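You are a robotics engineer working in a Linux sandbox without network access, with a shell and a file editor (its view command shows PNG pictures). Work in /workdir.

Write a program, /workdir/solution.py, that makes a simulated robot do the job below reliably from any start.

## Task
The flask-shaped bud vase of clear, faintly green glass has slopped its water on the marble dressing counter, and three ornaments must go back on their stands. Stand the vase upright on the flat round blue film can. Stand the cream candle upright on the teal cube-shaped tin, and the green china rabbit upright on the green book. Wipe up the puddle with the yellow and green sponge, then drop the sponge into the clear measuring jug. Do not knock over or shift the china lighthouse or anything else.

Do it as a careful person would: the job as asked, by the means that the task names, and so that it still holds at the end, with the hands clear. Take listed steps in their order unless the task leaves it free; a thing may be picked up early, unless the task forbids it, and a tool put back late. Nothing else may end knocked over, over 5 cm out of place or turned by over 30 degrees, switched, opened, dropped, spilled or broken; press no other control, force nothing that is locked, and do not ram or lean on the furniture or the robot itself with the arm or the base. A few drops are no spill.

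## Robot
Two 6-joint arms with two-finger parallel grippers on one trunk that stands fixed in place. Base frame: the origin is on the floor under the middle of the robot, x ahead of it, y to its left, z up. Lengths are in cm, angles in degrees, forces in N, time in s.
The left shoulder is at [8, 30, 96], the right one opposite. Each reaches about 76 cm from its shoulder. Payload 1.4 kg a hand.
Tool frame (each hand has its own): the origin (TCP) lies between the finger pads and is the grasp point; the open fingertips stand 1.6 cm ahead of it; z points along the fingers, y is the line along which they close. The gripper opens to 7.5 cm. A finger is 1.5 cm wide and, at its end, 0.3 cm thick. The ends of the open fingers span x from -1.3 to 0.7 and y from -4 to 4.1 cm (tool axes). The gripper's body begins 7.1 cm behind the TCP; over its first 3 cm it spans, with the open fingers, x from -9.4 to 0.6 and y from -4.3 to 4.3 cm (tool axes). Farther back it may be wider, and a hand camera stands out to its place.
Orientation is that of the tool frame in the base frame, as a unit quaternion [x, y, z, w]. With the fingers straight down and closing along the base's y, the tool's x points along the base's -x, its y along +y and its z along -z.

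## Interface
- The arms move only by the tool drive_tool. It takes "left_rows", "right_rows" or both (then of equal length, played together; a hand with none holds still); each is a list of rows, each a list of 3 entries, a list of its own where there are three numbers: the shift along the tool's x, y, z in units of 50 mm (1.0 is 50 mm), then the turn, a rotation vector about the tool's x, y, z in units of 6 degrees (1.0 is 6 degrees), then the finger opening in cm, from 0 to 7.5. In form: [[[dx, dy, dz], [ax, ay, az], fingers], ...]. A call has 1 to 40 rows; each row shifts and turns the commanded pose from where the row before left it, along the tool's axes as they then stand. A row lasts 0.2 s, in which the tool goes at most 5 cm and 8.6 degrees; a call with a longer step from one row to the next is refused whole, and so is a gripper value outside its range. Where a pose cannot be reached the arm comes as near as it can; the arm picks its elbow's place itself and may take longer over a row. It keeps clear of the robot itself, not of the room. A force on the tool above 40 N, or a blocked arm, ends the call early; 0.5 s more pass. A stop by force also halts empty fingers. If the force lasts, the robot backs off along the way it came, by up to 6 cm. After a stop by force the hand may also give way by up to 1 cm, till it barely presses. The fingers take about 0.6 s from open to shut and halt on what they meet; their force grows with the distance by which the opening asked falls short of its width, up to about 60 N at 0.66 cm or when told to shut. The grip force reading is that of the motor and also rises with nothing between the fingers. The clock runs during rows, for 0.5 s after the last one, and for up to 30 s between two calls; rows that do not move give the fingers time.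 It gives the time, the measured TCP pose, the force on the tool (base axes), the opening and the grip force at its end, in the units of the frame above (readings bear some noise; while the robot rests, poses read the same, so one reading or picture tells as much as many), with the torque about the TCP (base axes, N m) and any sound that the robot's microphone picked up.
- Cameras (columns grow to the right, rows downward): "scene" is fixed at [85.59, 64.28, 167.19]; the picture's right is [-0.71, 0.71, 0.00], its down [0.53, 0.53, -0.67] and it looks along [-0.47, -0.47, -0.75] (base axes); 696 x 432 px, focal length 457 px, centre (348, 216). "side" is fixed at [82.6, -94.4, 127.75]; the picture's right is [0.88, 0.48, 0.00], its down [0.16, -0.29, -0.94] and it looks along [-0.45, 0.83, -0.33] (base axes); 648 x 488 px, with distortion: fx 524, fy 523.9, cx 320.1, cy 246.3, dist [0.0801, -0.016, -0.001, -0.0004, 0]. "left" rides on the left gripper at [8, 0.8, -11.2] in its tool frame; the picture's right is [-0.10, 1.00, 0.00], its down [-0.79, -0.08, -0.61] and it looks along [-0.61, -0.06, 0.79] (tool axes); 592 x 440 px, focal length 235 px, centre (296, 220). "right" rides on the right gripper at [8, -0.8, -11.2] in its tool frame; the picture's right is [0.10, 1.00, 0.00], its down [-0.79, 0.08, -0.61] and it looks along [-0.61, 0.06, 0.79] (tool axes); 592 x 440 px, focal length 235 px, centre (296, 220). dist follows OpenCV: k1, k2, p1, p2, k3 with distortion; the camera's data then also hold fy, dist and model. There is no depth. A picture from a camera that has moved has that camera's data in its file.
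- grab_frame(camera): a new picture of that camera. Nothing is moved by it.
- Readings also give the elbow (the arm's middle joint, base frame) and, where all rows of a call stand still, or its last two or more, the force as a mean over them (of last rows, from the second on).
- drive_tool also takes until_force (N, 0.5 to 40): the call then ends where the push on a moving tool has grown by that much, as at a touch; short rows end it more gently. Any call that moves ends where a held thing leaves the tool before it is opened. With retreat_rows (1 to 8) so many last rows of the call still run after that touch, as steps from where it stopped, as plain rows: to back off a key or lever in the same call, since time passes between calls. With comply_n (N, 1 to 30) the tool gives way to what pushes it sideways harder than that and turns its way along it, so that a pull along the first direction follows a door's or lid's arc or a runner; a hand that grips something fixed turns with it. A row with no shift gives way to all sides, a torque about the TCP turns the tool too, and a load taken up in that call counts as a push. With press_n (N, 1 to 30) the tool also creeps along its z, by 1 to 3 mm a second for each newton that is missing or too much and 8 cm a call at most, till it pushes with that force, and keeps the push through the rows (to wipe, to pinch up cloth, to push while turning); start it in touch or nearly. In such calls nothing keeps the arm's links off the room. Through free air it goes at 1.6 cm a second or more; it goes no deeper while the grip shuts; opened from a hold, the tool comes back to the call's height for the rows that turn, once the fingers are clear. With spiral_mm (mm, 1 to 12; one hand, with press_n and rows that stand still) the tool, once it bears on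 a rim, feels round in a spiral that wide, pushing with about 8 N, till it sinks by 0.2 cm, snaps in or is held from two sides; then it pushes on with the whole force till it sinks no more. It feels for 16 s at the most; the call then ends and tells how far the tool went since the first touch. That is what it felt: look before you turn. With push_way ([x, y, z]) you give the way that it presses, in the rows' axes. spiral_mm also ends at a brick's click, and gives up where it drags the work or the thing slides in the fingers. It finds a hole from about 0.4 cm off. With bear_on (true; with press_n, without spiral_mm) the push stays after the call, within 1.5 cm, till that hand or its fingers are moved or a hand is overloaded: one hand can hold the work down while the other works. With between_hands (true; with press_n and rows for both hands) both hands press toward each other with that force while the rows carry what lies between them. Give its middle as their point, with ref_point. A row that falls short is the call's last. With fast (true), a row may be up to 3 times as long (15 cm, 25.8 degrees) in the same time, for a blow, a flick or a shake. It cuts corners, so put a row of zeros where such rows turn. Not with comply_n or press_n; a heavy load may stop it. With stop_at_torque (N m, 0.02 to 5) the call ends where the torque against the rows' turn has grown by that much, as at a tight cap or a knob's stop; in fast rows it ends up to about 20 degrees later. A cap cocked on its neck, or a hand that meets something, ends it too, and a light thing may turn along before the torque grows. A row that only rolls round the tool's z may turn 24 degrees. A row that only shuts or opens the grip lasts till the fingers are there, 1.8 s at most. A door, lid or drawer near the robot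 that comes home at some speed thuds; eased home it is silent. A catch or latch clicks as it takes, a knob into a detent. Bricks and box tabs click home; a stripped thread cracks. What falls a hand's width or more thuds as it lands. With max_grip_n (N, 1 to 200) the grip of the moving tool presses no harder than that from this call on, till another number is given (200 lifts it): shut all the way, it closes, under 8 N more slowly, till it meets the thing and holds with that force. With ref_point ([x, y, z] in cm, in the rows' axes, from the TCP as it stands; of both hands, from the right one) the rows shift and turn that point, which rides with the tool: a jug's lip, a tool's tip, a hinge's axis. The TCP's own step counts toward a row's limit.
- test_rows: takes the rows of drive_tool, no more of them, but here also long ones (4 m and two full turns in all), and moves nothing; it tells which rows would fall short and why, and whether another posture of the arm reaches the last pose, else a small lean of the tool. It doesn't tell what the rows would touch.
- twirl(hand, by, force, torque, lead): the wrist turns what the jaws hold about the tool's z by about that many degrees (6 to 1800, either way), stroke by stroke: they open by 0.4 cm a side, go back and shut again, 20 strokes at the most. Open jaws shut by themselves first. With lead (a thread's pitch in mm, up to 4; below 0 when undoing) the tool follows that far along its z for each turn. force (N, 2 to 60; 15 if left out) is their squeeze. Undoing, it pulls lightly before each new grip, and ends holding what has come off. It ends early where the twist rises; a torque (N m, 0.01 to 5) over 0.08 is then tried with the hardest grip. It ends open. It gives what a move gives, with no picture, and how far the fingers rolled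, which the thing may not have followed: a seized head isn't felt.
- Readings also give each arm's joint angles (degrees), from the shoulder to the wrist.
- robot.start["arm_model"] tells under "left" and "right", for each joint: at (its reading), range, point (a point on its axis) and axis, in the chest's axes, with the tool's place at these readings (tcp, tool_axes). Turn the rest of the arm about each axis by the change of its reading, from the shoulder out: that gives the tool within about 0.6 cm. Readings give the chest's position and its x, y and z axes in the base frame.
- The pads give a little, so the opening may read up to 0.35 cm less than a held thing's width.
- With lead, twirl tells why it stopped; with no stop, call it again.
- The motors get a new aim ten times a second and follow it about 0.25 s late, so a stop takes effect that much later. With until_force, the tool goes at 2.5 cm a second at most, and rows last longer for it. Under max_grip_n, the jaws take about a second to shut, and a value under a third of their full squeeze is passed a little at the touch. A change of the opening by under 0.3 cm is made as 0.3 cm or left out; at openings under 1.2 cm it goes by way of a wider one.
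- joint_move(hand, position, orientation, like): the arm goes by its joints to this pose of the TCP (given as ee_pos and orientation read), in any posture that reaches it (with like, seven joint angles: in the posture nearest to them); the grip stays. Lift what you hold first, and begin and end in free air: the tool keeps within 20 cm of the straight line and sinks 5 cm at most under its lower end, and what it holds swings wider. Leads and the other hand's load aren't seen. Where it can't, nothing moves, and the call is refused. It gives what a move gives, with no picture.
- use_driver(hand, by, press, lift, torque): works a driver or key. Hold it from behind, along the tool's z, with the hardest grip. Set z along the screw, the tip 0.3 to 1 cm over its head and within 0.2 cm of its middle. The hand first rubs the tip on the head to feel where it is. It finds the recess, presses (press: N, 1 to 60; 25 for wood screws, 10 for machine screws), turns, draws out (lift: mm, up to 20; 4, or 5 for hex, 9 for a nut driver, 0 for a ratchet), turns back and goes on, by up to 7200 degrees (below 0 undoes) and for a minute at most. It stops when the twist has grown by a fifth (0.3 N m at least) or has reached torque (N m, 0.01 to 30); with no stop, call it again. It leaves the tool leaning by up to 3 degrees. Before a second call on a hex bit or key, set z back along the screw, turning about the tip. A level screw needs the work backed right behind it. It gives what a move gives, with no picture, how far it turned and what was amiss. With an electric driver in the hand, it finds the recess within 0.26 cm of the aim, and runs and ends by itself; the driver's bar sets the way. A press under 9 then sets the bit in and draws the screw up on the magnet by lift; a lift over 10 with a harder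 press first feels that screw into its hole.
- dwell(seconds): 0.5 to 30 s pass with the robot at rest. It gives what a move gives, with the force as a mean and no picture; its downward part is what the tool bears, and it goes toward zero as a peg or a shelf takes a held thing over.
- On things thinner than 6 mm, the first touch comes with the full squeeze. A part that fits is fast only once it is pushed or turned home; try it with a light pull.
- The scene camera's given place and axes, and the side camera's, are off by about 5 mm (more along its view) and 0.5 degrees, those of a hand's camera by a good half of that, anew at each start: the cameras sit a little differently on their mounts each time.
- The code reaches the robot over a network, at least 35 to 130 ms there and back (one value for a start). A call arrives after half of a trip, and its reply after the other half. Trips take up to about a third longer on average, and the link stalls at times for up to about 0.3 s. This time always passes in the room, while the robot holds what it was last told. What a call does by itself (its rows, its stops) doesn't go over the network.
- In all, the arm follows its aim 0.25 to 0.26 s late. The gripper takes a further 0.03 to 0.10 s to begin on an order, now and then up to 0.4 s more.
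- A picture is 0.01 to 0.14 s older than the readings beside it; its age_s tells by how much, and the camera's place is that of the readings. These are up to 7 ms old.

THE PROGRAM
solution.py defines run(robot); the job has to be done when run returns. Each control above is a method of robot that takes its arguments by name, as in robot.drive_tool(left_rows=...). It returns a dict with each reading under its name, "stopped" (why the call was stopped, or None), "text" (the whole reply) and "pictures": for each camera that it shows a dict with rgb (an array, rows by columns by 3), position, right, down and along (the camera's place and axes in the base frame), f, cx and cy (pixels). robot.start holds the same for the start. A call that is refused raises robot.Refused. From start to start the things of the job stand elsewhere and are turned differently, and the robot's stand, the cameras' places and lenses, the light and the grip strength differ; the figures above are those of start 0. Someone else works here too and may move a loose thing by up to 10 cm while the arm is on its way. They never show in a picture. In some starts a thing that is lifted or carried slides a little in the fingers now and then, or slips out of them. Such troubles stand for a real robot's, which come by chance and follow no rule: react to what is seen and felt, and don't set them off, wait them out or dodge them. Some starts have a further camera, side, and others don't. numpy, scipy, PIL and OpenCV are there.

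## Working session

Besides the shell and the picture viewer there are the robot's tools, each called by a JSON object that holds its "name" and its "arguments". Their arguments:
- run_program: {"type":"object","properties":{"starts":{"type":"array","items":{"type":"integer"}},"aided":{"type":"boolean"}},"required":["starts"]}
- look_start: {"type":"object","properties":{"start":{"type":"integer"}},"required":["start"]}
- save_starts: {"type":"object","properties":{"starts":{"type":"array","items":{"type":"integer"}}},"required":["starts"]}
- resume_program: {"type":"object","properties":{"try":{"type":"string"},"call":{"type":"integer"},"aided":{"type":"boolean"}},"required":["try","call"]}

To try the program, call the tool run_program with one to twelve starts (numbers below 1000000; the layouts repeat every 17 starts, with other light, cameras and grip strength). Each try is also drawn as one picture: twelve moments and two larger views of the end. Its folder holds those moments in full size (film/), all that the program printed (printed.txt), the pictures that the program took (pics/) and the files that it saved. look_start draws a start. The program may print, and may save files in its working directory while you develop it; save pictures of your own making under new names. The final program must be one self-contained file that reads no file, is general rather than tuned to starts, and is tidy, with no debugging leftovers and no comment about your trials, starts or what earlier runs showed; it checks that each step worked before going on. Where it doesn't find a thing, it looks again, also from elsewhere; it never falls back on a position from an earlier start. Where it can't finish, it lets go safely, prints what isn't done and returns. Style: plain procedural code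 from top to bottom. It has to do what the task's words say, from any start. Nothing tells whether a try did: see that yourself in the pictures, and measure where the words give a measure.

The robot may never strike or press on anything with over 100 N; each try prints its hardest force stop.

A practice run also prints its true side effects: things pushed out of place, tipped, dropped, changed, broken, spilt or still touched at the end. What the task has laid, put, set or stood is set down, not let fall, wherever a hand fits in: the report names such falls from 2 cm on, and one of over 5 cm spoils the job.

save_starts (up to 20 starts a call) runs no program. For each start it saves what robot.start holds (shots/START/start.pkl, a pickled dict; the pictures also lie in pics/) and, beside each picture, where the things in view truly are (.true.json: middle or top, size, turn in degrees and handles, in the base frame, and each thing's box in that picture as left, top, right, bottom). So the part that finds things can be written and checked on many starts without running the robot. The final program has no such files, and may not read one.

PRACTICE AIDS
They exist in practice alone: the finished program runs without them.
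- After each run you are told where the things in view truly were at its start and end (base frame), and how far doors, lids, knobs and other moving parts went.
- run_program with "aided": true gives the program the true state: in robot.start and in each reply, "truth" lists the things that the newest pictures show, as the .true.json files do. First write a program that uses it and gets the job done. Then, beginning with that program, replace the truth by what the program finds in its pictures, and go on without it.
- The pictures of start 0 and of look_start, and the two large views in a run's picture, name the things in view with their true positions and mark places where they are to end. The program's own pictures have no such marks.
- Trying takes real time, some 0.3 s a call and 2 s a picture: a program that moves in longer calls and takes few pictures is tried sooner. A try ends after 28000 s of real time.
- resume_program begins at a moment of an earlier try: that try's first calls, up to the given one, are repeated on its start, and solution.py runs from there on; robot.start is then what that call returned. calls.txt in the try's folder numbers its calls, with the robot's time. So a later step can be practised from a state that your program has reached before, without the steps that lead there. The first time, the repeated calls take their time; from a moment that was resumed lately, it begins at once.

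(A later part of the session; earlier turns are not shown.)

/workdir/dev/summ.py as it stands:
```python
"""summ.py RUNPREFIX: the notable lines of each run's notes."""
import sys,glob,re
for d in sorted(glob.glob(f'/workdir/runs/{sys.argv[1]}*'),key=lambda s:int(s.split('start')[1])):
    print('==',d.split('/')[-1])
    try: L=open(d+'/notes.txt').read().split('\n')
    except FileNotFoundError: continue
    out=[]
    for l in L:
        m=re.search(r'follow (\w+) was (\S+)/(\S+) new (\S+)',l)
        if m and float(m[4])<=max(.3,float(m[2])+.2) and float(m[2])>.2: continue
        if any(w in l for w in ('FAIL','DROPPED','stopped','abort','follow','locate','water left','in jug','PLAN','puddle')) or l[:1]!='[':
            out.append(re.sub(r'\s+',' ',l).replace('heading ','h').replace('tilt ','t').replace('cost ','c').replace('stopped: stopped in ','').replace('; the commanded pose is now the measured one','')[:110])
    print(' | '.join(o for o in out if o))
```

{"name": "run_program", "arguments": {"starts": [37,38,39,40,41,42,43,45,46,47,48,49], "aided": true}}

```text
start 37: the program ran to its end; ended at 264 s after 227 calls; force stops 0; side effects: none; picture: runs/010_start37/film.png
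truly, at the start (base frame, cm): green glass bud vase middle [48.6, -2.3, 87.5], turned -137.0 degrees; film can middle [60.0, 17.0, 82.0], turned 0.0 degrees; pillar candle middle [46.8, -14.8, 86.0], turned -149.0 degrees; tea tin middle [56.6, -25.5, 85.0], turned -112.0 degrees; china rabbit middle [44.7, -31.3, 86.0], turned -168.0 degrees; book middle [50.3, -52.8, 82.3], turned 118.0 degrees; sponge middle [41.9, 26.2, 82.7]; measuring jug middle [52.1, 41.3, 88.3], turned -7.0 degrees; china lighthouse middle [62.1, -3.7, 87.3], turned -39.0 degrees; photo scanner scan key middle [70.0, -21.0, 86.4], slid to -0.0 (shut 0.0, open 0.4); mounted photo middle [70.5, -36.0, 81.1], turned -93.0 degrees; mounted photo middle [70.0, -52.0, 81.1], turned -87.0 degrees; keepsakes top drawer middle [59.8, -2.5, 66.6], slid to 0.0 (shut 0.0, open 36.0); penny coin middle [53.0, 64.0, 81.5], turned -78.0 degrees; moisture meter power key middle [51.8, -70.2, 84.2], slid to -0.0 (shut 0.0, open 0.4); penlight battery middle [72.0, 29.8, 82.1], turned 0.0 degrees
truly, at the end (base frame, cm): green glass bud vase middle [61.3, 16.9, 89.4], turned -133.0 degrees; film can middle [60.0, 17.0, 82.0], turned 0.0 degrees; pillar candle middle [57.7, -25.4, 94.0], turned -148.0 degrees; tea tin middle [56.6, -25.5, 85.0], turned -112.0 degrees; china rabbit middle [51.2, -53.2, 88.5], turned -173.0 degrees; book middle [50.3, -52.8, 82.3], turned 117.0 degrees; sponge middle [49.8, 42.2, 86.2]; measuring jug middle [52.1, 41.3, 88.3], turned -7.0 degrees; china lighthouse middle [62.1, -3.7, 87.3], turned -39.0 degrees
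truly, parts that move: photo scanner scan key slides from 0 (shut) to 4 (open) mm: -0 at the start, -0 to -0 on the way, -0 at the end; keepsakes top drawer slides from 0 (shut) to 360 (open) mm: 0 at the start, 0 to 0 on the way, 0 at the end; moisture meter power key slides from 0 (shut) to 4 (open) mm: -0 at the start, -0 to -0 on the way, -0 at the end; photo scanner lamp carriage slides from 0 (shut) to 230 (open) mm: 0 at the start, 0 to 0 on the way, 0 at the end; photo scanner lid turns from 0 (shut) to 100 (open) degrees: -0 at the start, -0 to -0 on the way, -0 at the end; hair dryer switch turns from 0 (shut) to 100 (open) degrees: 0 at the start, 0 to 0 on the way, 0 at the end; packing top drawer slides from 0 (shut) to 360 (open) mm: 0 at the start, 0 to 0 on the way, 0 at the end
[110]    DROPPED rabbit [ 48.2 -41.7  86.7]
All done.
calls 228 cpu 71 sim 262.4

start 38: the program ran to its end; ended at 239 s after 197 calls; force stops 0; side effects: none; picture: runs/010_start38/film.png
truly, at the start (base frame, cm): green glass bud vase middle [55.6, 0.4, 87.5], turned -51.0 degrees; film can middle [58.5, 21.2, 82.0], turned -175.0 degrees; pillar candle middle [43.1, -5.9, 86.0], turned -29.0 degrees; tea tin middle [61.0, -23.0, 85.0], turned 0.0 degrees; china rabbit middle [50.1, -23.1, 86.0], turned 81.0 degrees; book middle [51.0, -46.9, 82.3], turned -82.0 degrees; sponge middle [44.8, 30.5, 82.7]; measuring jug middle [53.9, 48.2, 88.3], turned -152.0 degrees; china lighthouse middle [54.2, -10.5, 87.3], turned -1.0 degrees; photo scanner scan key middle [70.0, -21.0, 86.4], slid to -0.0 (shut 0.0, open 0.4); mounted photo middle [70.5, -36.0, 81.1], turned -93.0 degrees; penlight battery middle [72.0, 29.8, 82.1], turned 0.0 degrees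; penlight battery middle [72.0, 33.8, 82.1], turned 0.0 degrees; battery tray middle [72.0, 36.0, 81.6], turned -90.0 degrees; penlight battery middle [72.0, 37.8, 82.1], turned 0.0 degrees; penlight battery middle [72.0, 41.8, 82.1], turned 0.0 degrees
truly, at the end (base frame, cm): green glass bud vase middle [59.1, 20.9, 89.4], turned -50.0 degrees; film can middle [58.5, 21.2, 82.0], turned -175.0 degrees; pillar candle middle [61.1, -23.2, 94.0], turned -28.0 degrees; tea tin middle [61.0, -23.0, 85.0], turned 0.0 degrees; china rabbit middle [51.4, -47.0, 88.5], turned 82.0 degrees; book middle [51.0, -46.9, 82.3], turned -82.0 degrees; sponge middle [56.3, 49.3, 86.3]; measuring jug middle [53.9, 48.2, 88.3], turned -152.0 degrees; china lighthouse middle [54.2, -10.5, 87.3], turned -1.0 degrees
truly, parts that move: photo scanner scan key slides from 0 (shut) to 4 (open) mm: -0 at the start, -0 to -0 on the way, -0 at the end; keepsakes top drawer slides from 0 (shut) to 360 (open) mm: 0 at the start, 0 to 0 on the way, 0 at the end; photo scanner lamp carriage slides from 0 (shut) to 230 (open) mm: 0 at the start, 0 to 0 on the way, 0 at the end; photo scanner lid turns from 0 (shut) to 100 (open) degrees: -0 at the start, -0 to -0 on the way, -0 at the end; keepsakes second drawer slides from 0 (shut) to 360 (open) mm: 0 at the start, 0 to 0 on the way, 0 at the end; hair dryer switch turns from 0 (shut) to 100 (open) degrees: 0 at the start, 0 to 0 on the way, 0 at the end; moisture meter power key slides from 0 (shut) to 4 (open) mm: -0 at the start, -0 to -0 on the way, -0 at the end; packing top drawer slides from 0 (shut) to 360 (open) mm: 0 at the start, 0 to 0 on the way, 0 at the end
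All done.
calls 198 cpu 67 sim 237.4

start 39: the program ran to its end; ended at 262 s after 210 calls; force stops 0; side effects: none; picture: runs/010_start39/film.png
truly, at the start (base frame, cm): green glass bud vase middle [54.3, -1.0, 87.5], turned 16.0 degrees; film can middle [59.3, 19.7, 82.0], turned 95.0 degrees; pillar candle middle [43.6, -2.5, 86.0], turned 167.0 degrees; tea tin middle [59.5, -23.2, 85.0], turned 95.0 degrees; china rabbit middle [43.7, -16.6, 86.0], turned 126.0 degrees; book middle [52.7, -40.0, 82.3], turned -51.0 degrees; sponge middle [42.6, 21.3, 82.7]; measuring jug middle [57.2, 50.2, 88.3], turned 3.0 degrees; china lighthouse middle [57.7, -11.3, 87.3], turned -173.0 degrees; photo scanner scan key middle [70.0, -21.0, 86.4], slid to -0.0 (shut 0.0, open 0.4); mounted photo middle [70.5, -36.0, 81.1], turned -93.0 degrees; penlight battery middle [72.0, 29.8, 82.1], turned 0.0 degrees; penlight battery middle [72.0, 33.8, 82.1], turned 0.0 degrees; battery tray middle [72.0, 36.0, 81.6], turned -90.0 degrees; penlight battery middle [72.0, 37.8, 82.1], turned 0.0 degrees; penlight battery middle [72.0, 41.8, 82.1], turned 0.0 degrees
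truly, at the end (base frame, cm): green glass bud vase middle [60.3, 19.5, 89.4], turned 8.0 degrees; film can middle [59.3, 19.7, 82.0], turned 95.0 degrees; pillar candle middle [60.4, -23.4, 94.0], turned 168.0 degrees; tea tin middle [59.5, -23.2, 85.0], turned 95.0 degrees; china rabbit middle [53.5, -39.6, 88.5], turned 117.0 degrees; book middle [52.7, -40.0, 82.3], turned -51.0 degrees; sponge middle [55.0, 49.5, 86.2]; measuring jug middle [57.2, 50.2, 88.3], turned 3.0 degrees; china lighthouse middle [57.7, -11.3, 87.3], turned -173.0 degrees
truly, parts that move: photo scanner scan key slides from 0 (shut) to 4 (open) mm: -0 at the start, -0 to -0 on the way, -0 at the end; keepsakes top drawer slides from 0 (shut) to 360 (open) mm: 0 at the start, 0 to 0 on the way, 0 at the end; photo scanner lamp carriage slides from 0 (shut) to 230 (open) mm: 0 at the start, 0 to 0 on the way, 0 at the end; photo scanner lid turns from 0 (shut) to 100 (open) degrees: -0 at the start, -0 to -0 on the way, -0 at the end; hair dryer switch turns from 0 (shut) to 100 (open) degrees: 0 at the start, 0 to 0 on the way, 0 at the end; keepsakes second drawer slides from 0 (shut) to 360 (open) mm: 0 at the start, 0 to 0 on the way, 0 at the end; packing top drawer slides from 0 (shut) to 360 (open) mm: 0 at the start, 0 to 0 on the way, 0 at the end
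[12]    FAIL close_in vase
All done.
calls 211 cpu 72 sim 259.9

start 40: the program ran to its end; ended at 253 s after 200 calls; force stops 0; side effects: none; picture: runs/010_start40/film.png
truly, at the start (base frame, cm): green glass bud vase middle [46.8, -3.2, 87.5], turned 150.0 degrees; film can middle [60.0, 17.0, 82.0], turned 0.0 degrees; pillar candle middle [41.6, -14.2, 86.0], turned 8.0 degrees; tea tin middle [60.8, -20.3, 85.0], turned 82.0 degrees; china rabbit middle [49.9, -21.6, 86.0], turned -101.0 degrees; book middle [51.0, -50.7, 82.3], turned -73.0 degrees; sponge middle [46.2, 31.1, 82.7]; measuring jug middle [48.4, 48.5, 88.3], turned 75.0 degrees; china lighthouse middle [57.7, -7.2, 87.3], turned -90.0 degrees; photo scanner scan key middle [70.0, -21.0, 86.4], slid to -0.0 (shut 0.0, open 0.4); mounted photo middle [70.5, -36.0, 81.1], turned -93.0 degrees; penlight battery middle [72.0, 29.8, 82.1], turned 0.0 degrees; penlight battery middle [72.0, 33.8, 82.1], turned 0.0 degrees; battery tray middle [72.0, 36.0, 81.6], turned -90.0 degrees; penlight battery middle [72.0, 37.8, 82.1], turned 0.0 degrees; penlight battery middle [72.0, 41.8, 82.1], turned 0.0 degrees
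truly, at the end (base frame, cm): green glass bud vase middle [60.6, 17.1, 89.4], turned 170.0 degrees; film can middle [60.0, 17.0, 82.0], turned 0.0 degrees; pillar candle middle [61.1, -20.3, 94.0], turned 8.0 degrees; tea tin middle [60.8, -20.3, 85.0], turned 82.0 degrees; china rabbit middle [51.3, -51.1, 88.5], turned -101.0 degrees; book middle [51.0, -50.7, 82.3], turned -73.0 degrees; sponge middle [48.2, 47.2, 85.9]; measuring jug middle [48.4, 48.5, 88.3], turned 75.0 degrees; china lighthouse middle [57.7, -7.2, 87.3], turned -90.0 degrees
truly, parts that move: photo scanner scan key slides from 0 (shut) to 4 (open) mm: -0 at the start, -0 to -0 on the way, -0 at the end; keepsakes top drawer slides from 0 (shut) to 360 (open) mm: 0 at the start, 0 to 0 on the way, 0 at the end; photo scanner lamp carriage slides from 0 (shut) to 230 (open) mm: 0 at the start, 0 to 0 on the way, 0 at the end; photo scanner lid turns from 0 (shut) to 100 (open) degrees: -0 at the start, -0 to -0 on the way, -0 at the end; hair dryer switch turns from 0 (shut) to 100 (open) degrees: 0 at the start, 0 to 0 on the way, 0 at the end; moisture meter power key slides from 0 (shut) to 4 (open) mm: -0 at the start, -0 to -0 on the way, -0 at the end; packing top drawer slides from 0 (shut) to 360 (open) mm: 0 at the start, 0 to 0 on the way, 0 at the end
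All done.
calls 201 cpu 70 sim 251.3

start 41: the program ran to its end; ended at 230 s after 195 calls; force stops 0; side effects: none; picture: runs/010_start41/film.png
truly, at the start (base frame, cm): green glass bud vase middle [54.4, -12.8, 87.5], turned 109.0 degrees; film can middle [53.9, 9.9, 82.0], turned 178.0 degrees; pillar candle middle [40.9, -9.8, 86.0], turned -97.0 degrees; tea tin middle [52.9, -30.4, 85.0], turned 170.0 degrees; china rabbit middle [40.2, -26.8, 86.0], turned -159.0 degrees; book middle [48.4, -49.6, 82.3], turned 48.0 degrees; sponge middle [41.6, 24.3, 82.7]; measuring jug middle [42.2, 48.4, 88.3], turned 144.0 degrees; china lighthouse middle [56.2, -3.2, 87.3], turned 168.0 degrees; penlight battery middle [67.0, 29.8, 82.1], turned 0.0 degrees; penlight battery middle [67.0, 33.8, 82.1], turned 0.0 degrees; battery tray middle [67.0, 36.0, 81.6], turned -90.0 degrees; penlight battery middle [67.0, 37.8, 82.1], turned 0.0 degrees; penlight battery middle [67.0, 41.8, 82.1], turned 0.0 degrees; certificate card middle [66.0, 15.0, 81.2], turned -86.0 degrees; certificate card middle [66.0, 15.0, 81.1], turned -90.0 degrees
truly, at the end (base frame, cm): green glass bud vase middle [54.2, 10.4, 89.4], turned 118.0 degrees; film can middle [53.9, 9.9, 82.0], turned 178.0 degrees; pillar candle middle [53.1, -30.6, 94.0], turned -97.0 degrees; tea tin middle [52.9, -30.4, 85.0], turned 170.0 degrees; china rabbit middle [48.8, -49.8, 88.5], turned -159.0 degrees; book middle [48.4, -49.6, 82.3], turned 48.0 degrees; sponge middle [42.8, 46.5, 86.2]; measuring jug middle [42.2, 48.4, 88.3], turned 144.0 degrees; china lighthouse middle [56.2, -3.2, 87.3], turned 168.0 degrees
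truly, parts that move: photo scanner scan key slides from 0 (shut) to 4 (open) mm: -0 at the start, -0 to -0 on the way, -0 at the end; photo scanner lamp carriage slides from 0 (shut) to 230 (open) mm: 0 at the start, 0 to 0 on the way, 0 at the end; keepsakes top drawer slides from 0 (shut) to 360 (open) mm: 0 at the start, 0 to 0 on the way, 0 at the end; photo scanner lid turns from 0 (shut) to 100 (open) degrees: -0 at the start, -0 to -0 on the way, -0 at the end; hair dryer switch turns from 0 (shut) to 100 (open) degrees: 0 at the start, 0 to 0 on the way, 0 at the end; packing top drawer slides from 0 (shut) to 360 (open) mm: 0 at the start, 0 to 0 on the way, 0 at the end; moisture meter power key slides from 0 (shut) to 4 (open) mm: -0 at the start, -0 to -0 on the way, -0 at the end
All done.
calls 196 cpu 62 sim 228.7

start 42: the program ran to its end; ended at 173 s after 145 calls; force stops 0; side effects: sponge was laid on the spill, not wiped over it; picture: runs/010_start42/film.png
truly, at the start (base frame, cm): green glass bud vase middle [59.9, 0.8, 87.5], turned -5.0 degrees; film can middle [59.1, 15.4, 82.0], turned 86.0 degrees; pillar candle middle [44.1, -5.6, 86.0], turned 166.0 degrees; tea tin middle [59.1, -20.5, 85.0], turned -2.0 degrees; china rabbit middle [47.4, -22.4, 86.0], turned -25.0 degrees; book middle [46.7, -50.8, 82.3], turned -52.0 degrees; sponge middle [45.1, 31.9, 82.7]; measuring jug middle [52.1, 46.5, 88.3], turned 174.0 degrees; china lighthouse middle [53.4, -11.3, 87.3], turned 87.0 degrees; photo scanner scan key middle [70.0, -21.0, 86.4], slid to -0.0 (shut 0.0, open 0.4); mounted photo middle [70.5, -36.0, 81.1], turned -93.0 degrees; penlight battery middle [72.0, 29.8, 82.1], turned 0.0 degrees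; penlight battery middle [72.0, 33.8, 82.1], turned 0.0 degrees; battery tray middle [72.0, 36.0, 81.6], turned -90.0 degrees; penlight battery middle [72.0, 37.8, 82.1], turned 0.0 degrees; penlight battery middle [72.0, 41.8, 82.1], turned 0.0 degrees
truly, at the end (base frame, cm): green glass bud vase middle [59.5, 15.4, 89.4], turned -4.0 degrees; film can middle [59.1, 15.4, 82.0], turned 86.0 degrees; pillar candle middle [59.9, -20.6, 94.0], turned 166.0 degrees; tea tin middle [59.1, -20.5, 85.0], turned -2.0 degrees; china rabbit middle [45.9, -49.0, 88.5], turned -28.0 degrees; book middle [46.7, -50.8, 82.3], turned -52.0 degrees; sponge middle [45.1, 31.9, 82.7]; measuring jug middle [52.1, 46.5, 88.3], turned 174.0 degrees; china lighthouse middle [53.4, -11.3, 87.3], turned 87.0 degrees
truly, parts that move: photo scanner scan key slides from 0 (shut) to 4 (open) mm: -0 at the start, -0 to -0 on the way, -0 at the end; photo scanner lamp carriage slides from 0 (shut) to 230 (open) mm: 0 at the start, 0 to 0 on the way, 0 at the end; keepsakes top drawer slides from 0 (shut) to 360 (open) mm: 0 at the start, 0 to 0 on the way, 0 at the end; photo scanner lid turns from 0 (shut) to 100 (open) degrees: -0 at the start, -0 to -0 on the way, -0 at the end; moisture meter power key slides from 0 (shut) to 4 (open) mm: -0 at the start, -0 to -0 on the way, -0 at the end; packing top drawer slides from 0 (shut) to 360 (open) mm: 0 at the start, 0 to 0 on the way, 0 at the end
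[140] FAIL no grasp for the sponge
Not done: the counter is not seen dry; the sponge is not seen in the jug
calls 146 cpu 52 sim 172.0

start 43: the program ran to its end; ended at 259 s after 206 calls; force stops 0; side effects: none; picture: runs/010_start43/film.png
truly, at the start (base frame, cm): green glass bud vase middle [65.2, 4.8, 87.5], turned -107.0 degrees; film can middle [65.0, 17.0, 82.0], turned 0.0 degrees; pillar candle middle [50.1, -10.7, 86.0], turned 80.0 degrees; tea tin middle [62.8, -22.9, 85.0], turned 108.0 degrees; china rabbit middle [51.2, -24.9, 86.0], turned -67.0 degrees; book middle [55.7, -43.4, 82.3], turned -40.0 degrees; sponge middle [49.5, 25.0, 82.7]; measuring jug middle [58.7, 46.3, 88.3], turned 88.0 degrees; china lighthouse middle [59.1, -10.5, 87.3], turned 160.0 degrees; photo scanner scan key middle [75.0, -21.0, 86.4], slid to -0.0 (shut 0.0, open 0.4); mounted photo middle [75.5, -36.0, 81.1], turned -93.0 degrees; penlight battery middle [77.0, 29.8, 82.1], turned 0.0 degrees; penlight battery middle [77.0, 33.8, 82.1], turned 0.0 degrees; battery tray middle [77.0, 36.0, 81.6], turned -90.0 degrees; penlight battery middle [77.0, 37.8, 82.1], turned 0.0 degrees; penlight battery middle [77.0, 41.8, 82.1], turned 0.0 degrees
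truly, at the end (base frame, cm): green glass bud vase middle [65.4, 17.0, 89.4], turned -106.0 degrees; film can middle [65.0, 17.0, 82.0], turned 0.0 degrees; pillar candle middle [62.9, -23.3, 94.0], turned 80.0 degrees; tea tin middle [62.8, -22.9, 85.0], turned 108.0 degrees; china rabbit middle [55.4, -43.9, 88.5], turned -76.0 degrees; book middle [55.7, -43.4, 82.3], turned -40.0 degrees; sponge middle [58.9, 44.8, 85.9]; measuring jug middle [58.7, 46.3, 88.3], turned 89.0 degrees; china lighthouse middle [59.1, -10.5, 87.3], turned 160.0 degrees
truly, parts that move: photo scanner scan key slides from 0 (shut) to 4 (open) mm: -0 at the start, -0 to -0 on the way, -0 at the end; keepsakes top drawer slides from 0 (shut) to 360 (open) mm: 0 at the start, 0 to 0 on the way, 0 at the end; photo scanner lamp carriage slides from 0 (shut) to 230 (open) mm: 0 at the start, 0 to 0 on the way, 0 at the end; photo scanner lid turns from 0 (shut) to 100 (open) degrees: -0 at the start, -0 to -0 on the way, -0 at the end; moisture meter power key slides from 0 (shut) to 4 (open) mm: -0 at the start, -0 to -0 on the way, -0 at the end; packing top drawer slides from 0 (shut) to 360 (open) mm: 0 at the start, 0 to 0 on the way, 0 at the end
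All done.
calls 207 cpu 64 sim 256.6

start 45: the program ran to its end; ended at 257 s after 222 calls; force stops 0; side effects: none; picture: runs/010_start45/film.png
truly, at the start (base frame, cm): green glass bud vase middle [62.0, 5.4, 87.5], turned 93.0 degrees; film can middle [65.0, 17.0, 82.0], turned 0.0 degrees; pillar candle middle [54.6, -2.9, 86.0], turned 168.0 degrees; tea tin middle [63.0, -23.3, 85.0], turned 158.0 degrees; china rabbit middle [48.7, -21.5, 86.0], turned 84.0 degrees; book middle [57.8, -50.1, 82.3], turned -24.0 degrees; sponge middle [50.4, 25.2, 82.7]; measuring jug middle [54.5, 50.9, 88.3], turned 90.0 degrees; china lighthouse middle [63.4, -10.6, 87.3], turned 81.0 degrees; photo scanner scan key middle [75.0, -21.0, 86.4], slid to -0.0 (shut 0.0, open 0.4); mounted photo middle [75.5, -36.0, 81.1], turned -93.0 degrees; penlight battery middle [77.0, 29.8, 82.1], turned 0.0 degrees; penlight battery middle [77.0, 33.8, 82.1], turned 0.0 degrees; battery tray middle [77.0, 36.0, 81.6], turned -90.0 degrees; penlight battery middle [77.0, 37.8, 82.1], turned 0.0 degrees; penny coin middle [58.0, 64.0, 81.5], turned -78.0 degrees
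truly, at the end (base frame, cm): green glass bud vase middle [65.6, 16.7, 89.4], turned 93.0 degrees; film can middle [65.0, 17.0, 82.0], turned 0.0 degrees; pillar candle middle [63.4, -23.3, 94.0], turned 172.0 degrees; tea tin middle [63.0, -23.3, 85.0], turned 157.0 degrees; china rabbit middle [57.0, -50.6, 88.5], turned 73.0 degrees; book middle [57.8, -50.1, 82.3], turned -24.0 degrees; sponge middle [54.8, 49.3, 85.9]; measuring jug middle [54.5, 50.8, 88.3], turned 90.0 degrees; china lighthouse middle [63.4, -10.6, 87.3], turned 81.0 degrees
truly, parts that move: photo scanner scan key slides from 0 (shut) to 4 (open) mm: -0 at the start, -0 to -0 on the way, -0 at the end; keepsakes top drawer slides from 0 (shut) to 360 (open) mm: 0 at the start, 0 to 0 on the way, 0 at the end; photo scanner lamp carriage slides from 0 (shut) to 230 (open) mm: 0 at the start, 0 to 0 on the way, 0 at the end; photo scanner lid turns from 0 (shut) to 100 (open) degrees: -0 at the start, -0 to -0 on the way, -0 at the end; hair dryer switch turns from 0 (shut) to 100 (open) degrees: 0 at the start, 0 to 0 on the way, 0 at the end; moisture meter power key slides from 0 (shut) to 4 (open) mm: -0 at the start, -0 to -0 on the way, -0 at the end; packing top drawer slides from 0 (shut) to 360 (open) mm: 0 at the start, 0 to 0 on the way, 0 at the end
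[11]    FAIL close_in vase
All done.
calls 223 cpu 68 sim 255.3

start 46: the program ran to its end; ended at 237 s after 199 calls; force stops 0; side effects: none; picture: runs/010_start46/film.png
truly, at the start (base frame, cm): green glass bud vase middle [47.2, 3.1, 87.5], turned -52.0 degrees; film can middle [60.0, 22.0, 82.0], turned 0.0 degrees; pillar candle middle [42.1, -11.9, 86.0], turned 178.0 degrees; tea tin middle [59.6, -15.7, 85.0], turned -76.0 degrees; china rabbit middle [46.2, -19.1, 86.0], turned 88.0 degrees; book middle [52.2, -42.1, 82.3], turned -88.0 degrees; sponge middle [48.2, 28.7, 82.7]; measuring jug middle [48.3, 56.1, 88.3], turned 169.0 degrees; china lighthouse middle [61.3, 1.3, 87.3], turned -165.0 degrees; mounted photo middle [70.5, -31.0, 81.1], turned -93.0 degrees; photo scanner scan key middle [70.0, -16.0, 86.4], slid to -0.0 (shut 0.0, open 0.4); penlight battery middle [72.0, 34.8, 82.1], turned 0.0 degrees; certificate card middle [71.0, 20.0, 81.2], turned -86.0 degrees; certificate card middle [71.0, 20.0, 81.1], turned -90.0 degrees; penlight battery middle [72.0, 38.8, 82.1], turned 0.0 degrees; battery tray middle [72.0, 41.0, 81.6], turned -90.0 degrees
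truly, at the end (base frame, cm): green glass bud vase middle [61.3, 22.5, 89.4], turned -46.0 degrees; film can middle [60.0, 22.0, 82.0], turned 0.0 degrees; pillar candle middle [59.8, -15.9, 94.0], turned -132.0 degrees; tea tin middle [59.6, -15.7, 85.0], turned -76.0 degrees; china rabbit middle [52.2, -42.8, 88.5], turned 86.0 degrees; book middle [52.2, -42.1, 82.3], turned -88.0 degrees; sponge middle [48.5, 55.8, 86.2]; measuring jug middle [48.3, 56.1, 88.3], turned 169.0 degrees; china lighthouse middle [61.3, 1.3, 87.3], turned -165.0 degrees
truly, parts that move: photo scanner scan key slides from 0 (shut) to 4 (open) mm: -0 at the start, -0 to -0 on the way, -0 at the end; keepsakes top drawer slides from 0 (shut) to 360 (open) mm: 0 at the start, 0 to 0 on the way, 0 at the end; photo scanner lamp carriage slides from 0 (shut) to 230 (open) mm: 0 at the start, 0 to 0 on the way, 0 at the end; photo scanner lid turns from 0 (shut) to 100 (open) degrees: -0 at the start, -0 to -0 on the way, -0 at the end; packing top drawer slides from 0 (shut) to 360 (open) mm: 0 at the start, 0 to 0 on the way, 0 at the end
All done.
calls 200 cpu 65 sim 235.5

start 47: the program ran to its end; ended at 242 s after 225 calls; force stops 0; side effects: sponge was laid on the spill, not wiped over it; picture: runs/010_start47/film.png
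truly, at the start (base frame, cm): green glass bud vase middle [60.2, -1.2, 87.5], turned -42.0 degrees; film can middle [60.0, 17.0, 82.0], turned 0.0 degrees; pillar candle middle [46.3, -1.8, 86.0], turned -19.0 degrees; tea tin middle [59.7, -24.7, 85.0], turned 178.0 degrees; china rabbit middle [42.4, -24.6, 86.0], turned 150.0 degrees; book middle [48.8, -49.7, 82.3], turned 135.0 degrees; sponge middle [45.8, 29.6, 82.7]; measuring jug middle [49.7, 47.2, 88.3], turned 156.0 degrees; china lighthouse middle [62.3, -13.9, 87.3], turned -174.0 degrees; penlight battery middle [72.0, 29.8, 82.1], turned 0.0 degrees; penlight battery middle [72.0, 33.8, 82.1], turned 0.0 degrees; battery tray middle [72.0, 36.0, 81.6], turned -90.0 degrees; penlight battery middle [72.0, 37.8, 82.1], turned 0.0 degrees; penlight battery middle [72.0, 41.8, 82.1], turned 0.0 degrees; certificate card middle [71.0, 15.0, 81.2], turned -86.0 degrees; certificate card middle [71.0, 15.0, 81.1], turned -90.0 degrees
truly, at the end (base frame, cm): green glass bud vase middle [60.6, 16.8, 89.4], turned -43.0 degrees; film can middle [60.0, 17.0, 82.0], turned 0.0 degrees; pillar candle middle [60.3, -25.0, 94.0], turned -17.0 degrees; tea tin middle [59.7, -24.7, 85.0], turned 178.0 degrees; china rabbit middle [48.7, -50.7, 88.5], turned 100.0 degrees; book middle [48.8, -49.7, 82.3], turned 135.0 degrees; sponge middle [46.7, 30.2, 82.7]; measuring jug middle [49.7, 47.2, 88.3], turned 156.0 degrees; china lighthouse middle [62.3, -13.9, 87.3], turned -174.0 degrees
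truly, parts that move: photo scanner scan key slides from 0 (shut) to 4 (open) mm: -0 at the start, -0 to -0 on the way, -0 at the end; photo scanner lamp carriage slides from 0 (shut) to 230 (open) mm: 0 at the start, 0 to 0 on the way, 0 at the end; keepsakes top drawer slides from 0 (shut) to 360 (open) mm: 0 at the start, 0 to 0 on the way, 0 at the end; photo scanner lid turns from 0 (shut) to 100 (open) degrees: -0 at the start, -0 to -0 on the way, -0 at the end; hair dryer switch turns from 0 (shut) to 100 (open) degrees: 0 at the start, 0 to 0 on the way, 0 at the end; moisture meter power key slides from 0 (shut) to 4 (open) mm: -0 at the start, -0 to -0 on the way, -0 at the end; packing top drawer slides from 0 (shut) to 360 (open) mm: 0 at the start, 0 to 0 on the way, 0 at the end
[171]    stopped: FAIL out of reach
[175]    stopped: FAIL out of reach
[176]    stopped: FAIL out of reach
[177]    stopped: FAIL out of reach
[221] FAIL no grasp for the sponge
Not done: the sponge is not seen in the jug
calls 226 cpu 70 sim 240.2

start 48: the program ran to its end; ended at 267 s after 223 calls; force stops 0; side effects: none; picture: runs/010_start48/film.png
truly, at the start (base frame, cm): green glass bud vase middle [56.5, -0.8, 87.5], turned -90.0 degrees; film can middle [63.8, 21.0, 82.0], turned -87.0 degrees; pillar candle middle [48.6, -10.7, 86.0], turned -157.0 degrees; tea tin middle [62.5, -23.3, 85.0], turned -49.0 degrees; china rabbit middle [49.7, -22.9, 86.0], turned -46.0 degrees; book middle [53.3, -43.1, 82.3], turned -99.0 degrees; sponge middle [47.9, 22.8, 82.7]; measuring jug middle [56.5, 46.9, 88.3], turned 155.0 degrees; china lighthouse middle [65.7, -7.1, 87.3], turned 168.0 degrees; photo scanner scan key middle [75.0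, -21.0, 86.4], slid to -0.0 (shut 0.0, open 0.4); mounted photo middle [75.5, -36.0, 81.1], turned -93.0 degrees; penlight battery middle [77.0, 29.8, 82.1], turned 0.0 degrees; penlight battery middle [77.0, 33.8, 82.1], turned 0.0 degrees; battery tray middle [77.0, 36.0, 81.6], turned -90.0 degrees; penlight battery middle [77.0, 37.8, 82.1], turned 0.0 degrees; penny coin middle [58.0, 64.0, 81.5], turned -78.0 degrees
truly, at the end (base frame, cm): green glass bud vase middle [64.7, 21.5, 89.4], turned -90.0 degrees; film can middle [63.8, 21.0, 82.0], turned -87.0 degrees; pillar candle middle [63.4, -23.5, 94.0], turned -156.0 degrees; tea tin middle [62.5, -23.3, 85.0], turned -49.0 degrees; china rabbit middle [53.2, -44.0, 88.5], turned -68.0 degrees; book middle [53.3, -43.1, 82.3], turned -99.0 degrees; sponge middle [58.1, 46.2, 85.9]; measuring jug middle [56.5, 46.9, 88.3], turned 155.0 degrees; china lighthouse middle [65.7, -7.1, 87.3], turned 168.0 degrees
truly, parts that move: photo scanner scan key slides from 0 (shut) to 4 (open) mm: -0 at the start, -0 to -0 on the way, -0 at the end; keepsakes top drawer slides from 0 (shut) to 360 (open) mm: 0 at the start, 0 to 0 on the way, 0 at the end; photo scanner lamp carriage slides from 0 (shut) to 230 (open) mm: 0 at the start, 0 to 0 on the way, 0 at the end; photo scanner lid turns from 0 (shut) to 100 (open) degrees: -0 at the start, -0 to -0 on the way, -0 at the end; hair dryer switch turns from 0 (shut) to 100 (open) degrees: 0 at the start, 0 to 0 on the way, 0 at the end; moisture meter power key slides from 0 (shut) to 4 (open) mm: -0 at the start, -0 to -0 on the way, -0 at the end; packing top drawer slides from 0 (shut) to 360 (open) mm: 0 at the start, 0 to 0 on the way, 0 at the end
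[103]    DROPPED rabbit [ 50.6 -23.1  84.8]
All done.
calls 224 cpu 73 sim 265.1

start 49: the program ran to its end; ended at 245 s after 201 calls; force stops 0; side effects: none; picture: runs/010_start49/film.png
truly, at the start (base frame, cm): green glass bud vase middle [44.3, -3.3, 87.5], turned -96.0 degrees; film can middle [54.0, 15.1, 82.0], turned -91.0 degrees; pillar candle middle [43.2, -13.6, 86.0], turned -158.0 degrees; tea tin middle [52.6, -25.3, 85.0], turned -2.0 degrees; china rabbit middle [37.0, -24.5, 86.0], turned 154.0 degrees; book middle [42.4, -52.0, 82.3], turned -49.0 degrees; sponge middle [39.3, 25.7, 82.7]; measuring jug middle [48.0, 47.2, 88.3], turned 159.0 degrees; china lighthouse middle [54.4, -10.2, 87.3], turned 125.0 degrees; photo scanner scan key middle [65.0, -21.0, 86.4], slid to -0.0 (shut 0.0, open 0.4); mounted photo middle [65.5, -36.0, 81.1], turned -93.0 degrees; penlight battery middle [67.0, 29.8, 82.1], turned 0.0 degrees; penlight battery middle [67.0, 33.8, 82.1], turned 0.0 degrees; battery tray middle [67.0, 36.0, 81.6], turned -90.0 degrees; penlight battery middle [67.0, 37.8, 82.1], turned 0.0 degrees; penlight battery middle [67.0, 41.8, 82.1], turned 0.0 degrees
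truly, at the end (base frame, cm): green glass bud vase middle [53.9, 14.2, 89.4], turned -82.0 degrees; film can middle [54.0, 15.1, 82.0], turned -91.0 degrees; pillar candle middle [53.3, -25.4, 94.0], turned -158.0 degrees; tea tin middle [52.6, -25.3, 85.0], turned -2.0 degrees; china rabbit middle [40.7, -50.6, 88.5], turned 154.0 degrees; book middle [42.4, -52.0, 82.3], turned -49.0 degrees; sponge middle [49.4, 46.5, 86.2]; measuring jug middle [48.0, 47.2, 88.3], turned 159.0 degrees; china lighthouse middle [54.4, -10.2, 87.3], turned 125.0 degrees
truly, parts that move: photo scanner scan key slides from 0 (shut) to 4 (open) mm: -0 at the start, -0 to -0 on the way, -0 at the end; keepsakes top drawer slides from 0 (shut) to 360 (open) mm: 0 at the start, 0 to 0 on the way, 0 at the end; photo scanner lamp carriage slides from 0 (shut) to 230 (open) mm: 0 at the start, 0 to 0 on the way, 0 at the end; photo scanner lid turns from 0 (shut) to 100 (open) degrees: -0 at the start, -0 to -0 on the way, -0 at the end; packing top drawer slides from 0 (shut) to 360 (open) mm: 0 at the start, 0 to 0 on the way, 0 at the end; moisture meter power key slides from 0 (shut) to 4 (open) mm: -0 at the start, -0 to -0 on the way, -0 at the end
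All done.
calls 202 cpu 70 sim 243.3
```

```bash
cd /workdir; python dev/summ.py 010 | cut -c1-1300; python dev/events.py $(cd runs; ls -d 010*) | cut -c1-170
```

```text
== 010_start37
[7] puddle [45.6 9.5 81. ] core 0.80 area 48.1875 | [7] PLAN vase left c0.3 h-20 t42  | [49] PLAN candle right c0.1 h0 t35  | [92] PLAN rabbit right c3.3 h-35 t42  | [110] row 8 (right hand): the held thing left the tool | [110] DROPPED rabbit [ 48.2 -41.7 86.7] | [116] PLAN rabbit right c2.7 h-49 t35  | [164] puddle [46.1 9.3 81.1] core 0.74 area 47.6875 | [165] PLAN sponge left c5.9 h-79 t0  | [204] water left 0.0 seen 1.00 | [223] in jug 0.62/3.00 | All done.
== 010_start38
[7] puddle [46.4 8.5 81. ] core 0.53 area 27.625 | [7] PLAN vase left c0.3 h-50 t42  | [46] PLAN candle right c0.3 h-0 t42  | [87] PLAN rabbit right c2.6 h27 t35  | [135] puddle [46.9 8.5 81. ] core 0.54 area 25.125 | [136] PLAN sponge left c5.7 h9 t14  | [174] water left 0.0 seen 1.00 | [193] in jug 0.68/2.51 | All done.
== 010_start39
[7] puddle [45.5 9.2 81. ] core 0.66 area 49.6875 | [7] PLAN vase left c0.9 h-30 t42  | [12] follow vase was -0.52/2.42 new 0.88 [ 7. 5.3 -0. ] | [12] abort: moved [ 7.1 5.3 -0. ] swung 0 | [12] FAIL close_in vase | [16] PLAN vase left c0.7 h-10 t49  | [21] follow candle was 0.13/1.12 new 0.07 [1. 2.3 0. ] | [38] follow candle was 0.12/1.21 new 0.22 [1. 1. 0.] | [44] follow candle was 0.17/1.42 new 0.26 [0.7 1. 0. ] | [57] PLAN candle right c0.3 h0 t42  | [101] PLAN rabbit right c2.8 h68 t35  | [150] puddle [45.9 9.5 81. ] core 0.62 area 49.4375 | [151] PLAN sponge left c4.5 h-85 t0  | [187] water left 0.0 seen 1.00 | [206] in jug 0.70/2.93 | All done.
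== 010_start40
[7] puddle [46. 8. 81.] core 0.75 area 47.5 | [7] PLAN vase left c0.3 h-40 t42  | [47] PLAN candle right c0.4 h10 t42  | [87] PLAN rabbit right c2.7 h10 t35  | [134] puddle [45.8 7.7 81. ] core 0.66 area 38.375 | [135] PLAN sponge left c7.6 h-19 t14  | [176] water left 0.0 seen 1.00 | [196] in jug 0.57/3.00 | All done.
== 010_start41
[7] puddle [39.1 7.5 81. ] core 0.61 area 37.3125 | [7] PLAN vase right c1.6 h20 t56  | [50] PLAN candle right c0.0 h0 t28  | [91] PLAN rabbit right c2.7 h-35 t35  | [135] puddle [39.4 7.7 81. ] core 0.64 area 35.875 | [136] PLAN sponge left c2.4 h65 t0  | [171] water left 0.0 seen 1.00 | [191] in jug 0.63/3.00 | All done.
== 010_start42
[7] puddle [45.1 8.2 81. ] core 0.78 area 46.9375 | [7] PLAN vase left c0.8 h-30 t49  | [50] PLAN candle right c0.4 h10 t42  | [90] PLAN rabbit right c4.7 h-55 t42  | [133] follow rabbit was 0.19/1.50 new 0.32 [0. 1.3 0. ] | [139] puddle [ 66.9 -26.8 81. ] core 0.83 area 18.0625 | [140] FAIL no grasp for the sponge | Not done: the counter is not seen dry; the sponge is not seen in the jug
== 010_start43
[7] puddle [50.4 9.3 81. ] core 0.81 area 49.4375 | [7] PLAN vase left c1.4 h-30 t56  | [53] PLAN candle right c0.4 h0 t42  | [92] PLAN rabbit right c2.7 h48 t35  | [144] puddle [50.7 9. 81. ] core 0.73 area 45.9375 | [145] PLAN sponge left c7.9 h30 t21  | [180] water left 0.0 seen 1.00 | [202] in jug 0.68/2.32 | All done.
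== 010_start45
[7] puddle [50.5 8.5 81. ] core 0.54 area 36.9375 | [7] PLAN vase left c0.9 h-40 t49  | [11] follow vase was -0.15/2.26 new 0.74 [ 0.3 -5.3 -0. ] | [11] abort: moved [ 0.3 -5.2 -0. ] swung 0 | [11] FAIL close_in vase | [15] PLAN vase left c5.8 h0 t56  | [64] PLAN candle right c0.7 h10 t49  | [106] PLAN rabbit right c2.8 h22 t35  | [156] puddle [51.6 8. 81. ] core 0.61 area 43.75 | [157] PLAN sponge left c8.5 h-66 t28  | [199] water left 0.0 seen 1.00 | [218] in jug 0.71/3.00 | All done.
== 010_start46
[7] puddle [44.4 14.7 81. ] core 1.00 area 54.9375 | [7] PLAN vase left c0.3 h0 t42  | [36] follow candle was 0.06/1.03 new 0.03 [ 1.2 -2.2 0. ] | [50] PLAN candle right c0.9 h-40 t42  | [91] PLAN rabbit right c2.7 h27 t35  | [139] puddle [44.9 14.7 81. ] core 1.16 area 58.5625 | [140] PLAN sponge left c2.2 h92 t0  | [176] water left 0.0 seen 1.00 | [195] in jug 0.66/3.00 | All done.
== 010_start47
[7] puddle [44.9 8.7 81. ] core 0.67 area 46.4375 | [7] PLAN vase left c0.7 h-40 t49  | [46] PLAN candle right c0.3 h-0 t42  | [92] PLAN rabbit right c3.1 h87 t35  | [142] puddle [ 45.4 -35. 81. ] core 0.72 area 35.5 | [143] PLAN sponge right c43.9 h41 t71  | [171] stopped: FAIL out of reach | [175] stopped: FAIL out of reach | [176] stopped: FAIL out of reach | [177] stopped: FAIL out of reach | [181] water left 0.0 seen 1.00 | [221] FAIL no grasp for the sponge | Not done: the sponge is not seen in the jug
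== 010_start48
[7] puddle [50.6 8.5 81. ] core 0.91 area 51.75 | [7] PLAN vase left c0.7 h-20 t49  | [46] PLAN candle right c0.8 h10 t49  | [86] PLAN rabbit right c4.3 h51 t42  | [103] row 2 (right hand): the held thing left the tool | [103] DROPPED rabbit [ 50.6 -23.1 84.8] | [109] PLAN rabbit right c3.1 h46 t35  | [161] puddle [51. 8.5 81.1] core 0.83 area 52.0625 | [162] PLAN sponge left c8.4 h7 t28  | [199] water left 0.0 seen 1.00 | [219] in jug 0.68/2.93 | All done.
== 010_start49
[7] puddle [40.7 8. 81. ] core 0.81 area 49.1875 | [7] PLAN vase left c0.1 h-60 t35  | [48] PLAN candle right c0.0 h0 t28  | [74] follow book was 0.34/0.61 new 0.55 [-2.3 1.8 -0. ] | [92] PLAN rabbit right c3.0 h-80 t21  | [139] puddle [41. 8. 81.] core 0.67 area 40.25 | [140] PLAN sponge left c2.5 h-75 t1  | [176] water left 0.0 seen 1.00 | [197] in jug 0.64/3.00 | All done.
010_start37
   110 stopped in row 8 (right hand): the held thing left the tool; the comma
   110 rabbit was held [ 44.1 -31.4  88.3] (call 109) -> [ 45.2 -37.2  86. ] tilt 0 yaw -168.0 -173.0 hand at 7
   218 sponge was held [ 49.5  42.4 101.1] (call 217) -> [49.8 42.2 86.2] tilt None yaw None None hand at 13
010_start38
   188 sponge was held [54.9 48.2 98.3] (call 187) -> [56.3 49.3 86.3] tilt None yaw None None hand at 12
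010_start39
   8 vase MOVED [54.3 -1.  87.5] (call 7) -> [59.4  2.9 87.5] tilt 0 yaw 16.0 12.0 hand at 17
   9 vase MOVED [59.4  2.9 87.5] (call 8) -> [61.4  4.4 87.5] tilt 0 yaw 12.0 11.0 hand at 17
   49 vase was held [59.7 19.7 89.6] (call 48) -> [60.3 19.5 89.4] tilt 0 yaw 10.0 8.0 hand at 3
   201 sponge was held [55.2 49.8 98.6] (call 200) -> [55.  49.5 86.2] tilt None yaw None None hand at 12
010_start40
   191 sponge was held [47.4 46.8 98.4] (call 190) -> [48.2 47.2 85.9] tilt None yaw None None hand at 13
010_start41
   186 sponge was held [43.5 47.  99. ] (call 185) -> [42.8 46.5 86.2] tilt None yaw None None hand at 12
010_start42
010_start43
   196 sponge was held [58.3 44.2 98.3] (call 195) -> [58.9 44.8 85.9] tilt None yaw None None hand at 13
010_start45
   8 vase MOVED [62.   5.4 87.5] (call 7) -> [62.4  0.6 87.5] tilt 0 yaw 93.0 93.0 hand at 16
   213 sponge was held [54.5 48.7 97.7] (call 212) -> [54.8 49.3 85.9] tilt None yaw None None hand at 12
010_start46
   190 sponge was held [49.  56.  98.7] (call 189) -> [48.5 55.8 86.2] tilt None yaw None None hand at 10
010_start47
   213 sponge MOVED [47.  31.  82.7] (call 212) -> [46.7 30.2 82.7] tilt None yaw None None hand at 7
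010_start48
   103 stopped in row 2 (right hand): the held thing left the tool; the comma
   146 rabbit was held [ 53.7 -43.8  88.8] (call 145) -> [ 53.2 -44.   88.5] tilt 0 yaw -69.0 -68.0 hand at 2
   214 sponge was held [57.7 46.6 98.2] (call 213) -> [58.1 46.2 85.9] tilt None yaw None None hand at 12
010_start49
   29 vase was held [44.1 -3.1 90.8] (call 28) -> [53.9 13.6 90.6] tilt 7 yaw -95.0 -81.0 hand at 6
   34 vase was held [54.  13.7 89.7] (call 33) -> [53.7 14.5 89.7] tilt 4 yaw -81.0 -81.0 hand at 6
   192 sponge was held [49.6 46.5 98.8] (call 191) -> [49.4 46.5 86.2] tilt None yaw None None hand at 12
```

```bash
cd /workdir; cut -c1-200 runs/010_start47/notes.txt | sed -n '/PLAN sponge/,$p' | grep -v 'look le ' | head -70
```

```text
[143] PLAN sponge right cost 43.9 heading 41 tilt 71 
[143]    way right [39.7 24.5 85.7] worst 0.8
[147]   look riscsi  book:0.8 can:0.9 tin:0.5 spon:0.9 vase:0.8 cand:0.6 ligh:0.6 jug:0.6 | [ 0.9 -0.2 -0.4] [-1.8  0.2 -0.7]
[151]   look ri  can:1.0 spon:1.0[-1.1,-0.,-0.1] vase:0.7 jug:0.2 | [ 1.1  0.1 -0.6] [-1.9  0.4 -0.7]
[154]   look ri  can:-0.3 spon:0.7 vase:0.7 jug:0.3 | [ 1.2  0.1 -0.5] [-2.2  0.7 -0.6]
[161]   look ri  can:-0.3 spon:-0.2 vase:0.2 jug:0.3 | [ 1.2  0.1 -0.5] [-2.2  0.6 -0.7]
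[164]    follow sponge was 0.32/1.80 new 0.30 [ 0.3 -0.4  0. ]
[164]   look riscsi  book:0.8 can:0.5 tin:0.5 spon:0.3 vase:0.7 cand:0.6 ligh:0.6 jug:0.6 | [ 1.2  0.  -0.4] [-2.2  0.5 -0.8]
[168]    before grip [45.44 30.14 83.24] w 7.5 g 0.1 F [-6.2, -9.7, 1.8] 
[169]    gripped [45.59 30.32 83.57] w 4.39 g 6.0 F [-4.3, -7.4, 2.8] 
[171]    stopped: FAIL out of reach
[171]    lifted [45.6  30.28 86.78] w 4.1 g 6.2 F [5.2, 8.1, -1.4] true [45.9, 30.3, 85.7] tilt None foot 87.6
[174]   look riscsi  book:0.8 can:0.8 tin:0.5 spon:0.9[-0.,,0.9,0.1] vase:0.9 cand:0.5 ligh:0.6 jug:0.6 | [ 0.9  0.2 -0.3] [-2.5 -1.3  0.1] lean 2
[174]    wipe cost 2.1 [ 44.7 -32.3  81. ] [5.  2.8 0. ] 3
[174]    way right [ 42.9 -36.5  86.8] worst 0.7
[175]    stopped: FAIL out of reach
[176]    stopped: FAIL out of reach
[176]    way left [ 32.8   7.1 107.2] worst 1.0
[177]    stopped: FAIL out of reach
[181]   look leriscsi  book:0.8 can:0.8 tin:0.5 spon:0.8[0.,1.,0.2] vase:0.7 cand:0.6 ligh:0.5 jug:0.5 | [ 2.   2.8 -1.3] [-0.5  3.9  1.4]
[181]    water left 0.0 seen 1.00
[181]    way left [ 24.2  35.1 106.5] worst 0.5
[182]    drop [-60.  70.] price 417.1 girth 5.3
[182]    way right [ 50.6  47.2 103.5] worst 202.1
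[185]   look riscsi  book:0.8 can:0.8 tin:0.5 spon:0.8[0.1,1.1,0.2] vase:0.9 cand:0.6 ligh:0.7 jug:0.6 | [ 0.9  0.2 -0.3] [-3.  -1.8  0.2] lean 2
[185]    drop [-60.  70.] price 417.1 girth 5.3
[185]    way right [ 49.9  47.5 103.5] worst 202.0
[188]   look riscsi  book:0.8 can:0.8 tin:0.5 spon:0.8[0.1,1.1,0.3] vase:0.9 cand:0.5 ligh:0.7 jug:0.6 | [ 0.9  0.2 -0.3] [-3.  -1.9  0.3] lean 1
[188]    drop [-60.  70.] price 417.1 girth 5.4
[188]    way right [ 49.9  47.5 103.5] worst 202.0
[191]   look riscsi  book:0.8 can:0.8 tin:0.5 spon:0.8[0.1,1.2,0.3] vase:0.9 cand:0.5 ligh:0.6 jug:0.6 | [ 0.9  0.1 -0.3] [-3.  -1.9  0.3] lean 1
[191]    drop [-60.  70.] price 417.1 girth 5.4
[191]    way right [ 49.8  47.6 103.5] worst 202.0
[194]   look riscsi  book:0.8 can:0.8 tin:0.5 spon:0.8[0.2,1.2,0.3] vase:0.9 cand:0.5 ligh:0.7 jug:0.6 | [ 0.9  0.1 -0.3] [-3.1 -1.9  0.3] lean 1
[194]    drop [-60.  70.] price 417.1 girth 5.4
[194]    way right [ 49.8  47.6 103.5] worst 202.0
[197]   look riscsi  book:0.8 can:0.8 tin:0.5 spon:0.8[0.2,1.2,0.4] vase:0.9 cand:0.5 ligh:0.7 jug:0.6 | [ 0.9  0.1 -0.3] [-3.1 -1.9  0.3] lean 1
[199]    over [46.53 30.93 86.55] w 4.1 g 5.8 F [-8.3, -14.1, 1.9] true [46.7, 30.8, 85.3] tilt None foot 87.2
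[202]   look riscsi  book:0.8 can:0.8 tin:0.5 spon:0.8[0.2,1.2,0.3] vase:0.9 cand:0.5 ligh:0.7 jug:0.6 | [ 0.6  0.1 -0.4] [-2.6 -2.3  0.3] lean 0
[203]    over [46.48 31.07 85.79] w 4.1 g 6.1 F [-6.2, -8.9, 2.2] true [46.8, 30.8, 84.2] tilt None foot 86.2
[206]   look riscsi  book:0.8 can:0.8 tin:0.5 spon:0.8[0.2,1.2,0.3] vase:0.9 cand:0.5 ligh:0.7 jug:0.6 | [ 0.6  0.1 -0.3] [-2.5 -2.3  0.2] lean 0
[207]    lower 0.57 [46.71 30.9  84.55] w 4.1 g 6.3 F [0.1, 1.0, 3.4] true [46.8, 30.7, 83.0] tilt None foot 84.9
[208]    lower 0.46 [46.74 31.03 84.42] w 4.1 g 6.8 F [-2.8, -4.6, 3.2] true [46.8, 30.8, 82.9] tilt None foot 84.8
[209]    lower 0.31 [46.8  31.09 84.27] w 4.11 g 7.4 F [2.7, 6.2, 1.8] true [46.8, 30.9, 82.8] tilt None foot 84.7
[210]    lower 0.23 [46.76 31.2  84.18] w 4.11 g 6.8 F [0.8, 1.4, 3.2] true [46.8, 31.0, 82.8] tilt None foot 84.6
[211]    eased [46.81 31.19 84.16] w 4.11 g 7.3 F [-3.9, -5.6, 3.5] true [46.8, 31.0, 82.8] tilt None foot 84.6
[216]    follow can was 0.41/1.92 new 0.27 [-0.3 -0.1 -0. ]
[216]   look riscsi  book:0.8 can:0.4 tin:0.5 spon:0.8 vase:0.8 cand:0.6 ligh:0.6 jug:0.6 | [ 1.  -0.4 -0.1] [-1.6  0.  -0.9]
[217]    way right [ 25.1 -32.5 105.7] worst 0.5
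[221]   look riscsi  book:0.9 can:0.8 tin:0.6 spon:0.8 rabb:0.6 vase:0.9 cand:0.5 ligh:0.5 jug:0.6 | [ 0.2  0.  -0.6] [-1.7 -0.5  0.8]
[221] FAIL no grasp for the sponge
[225]   look leriscsi  book:0.9 can:0.8 tin:0.7 spon:0.8 rabb:0.5 vase:0.9 cand:0.6 ligh:0.5 jug:0.7 | [0.9 0.2 0.1] [1.  3.6 1.1]
Not done: the sponge is not seen in the jug
```

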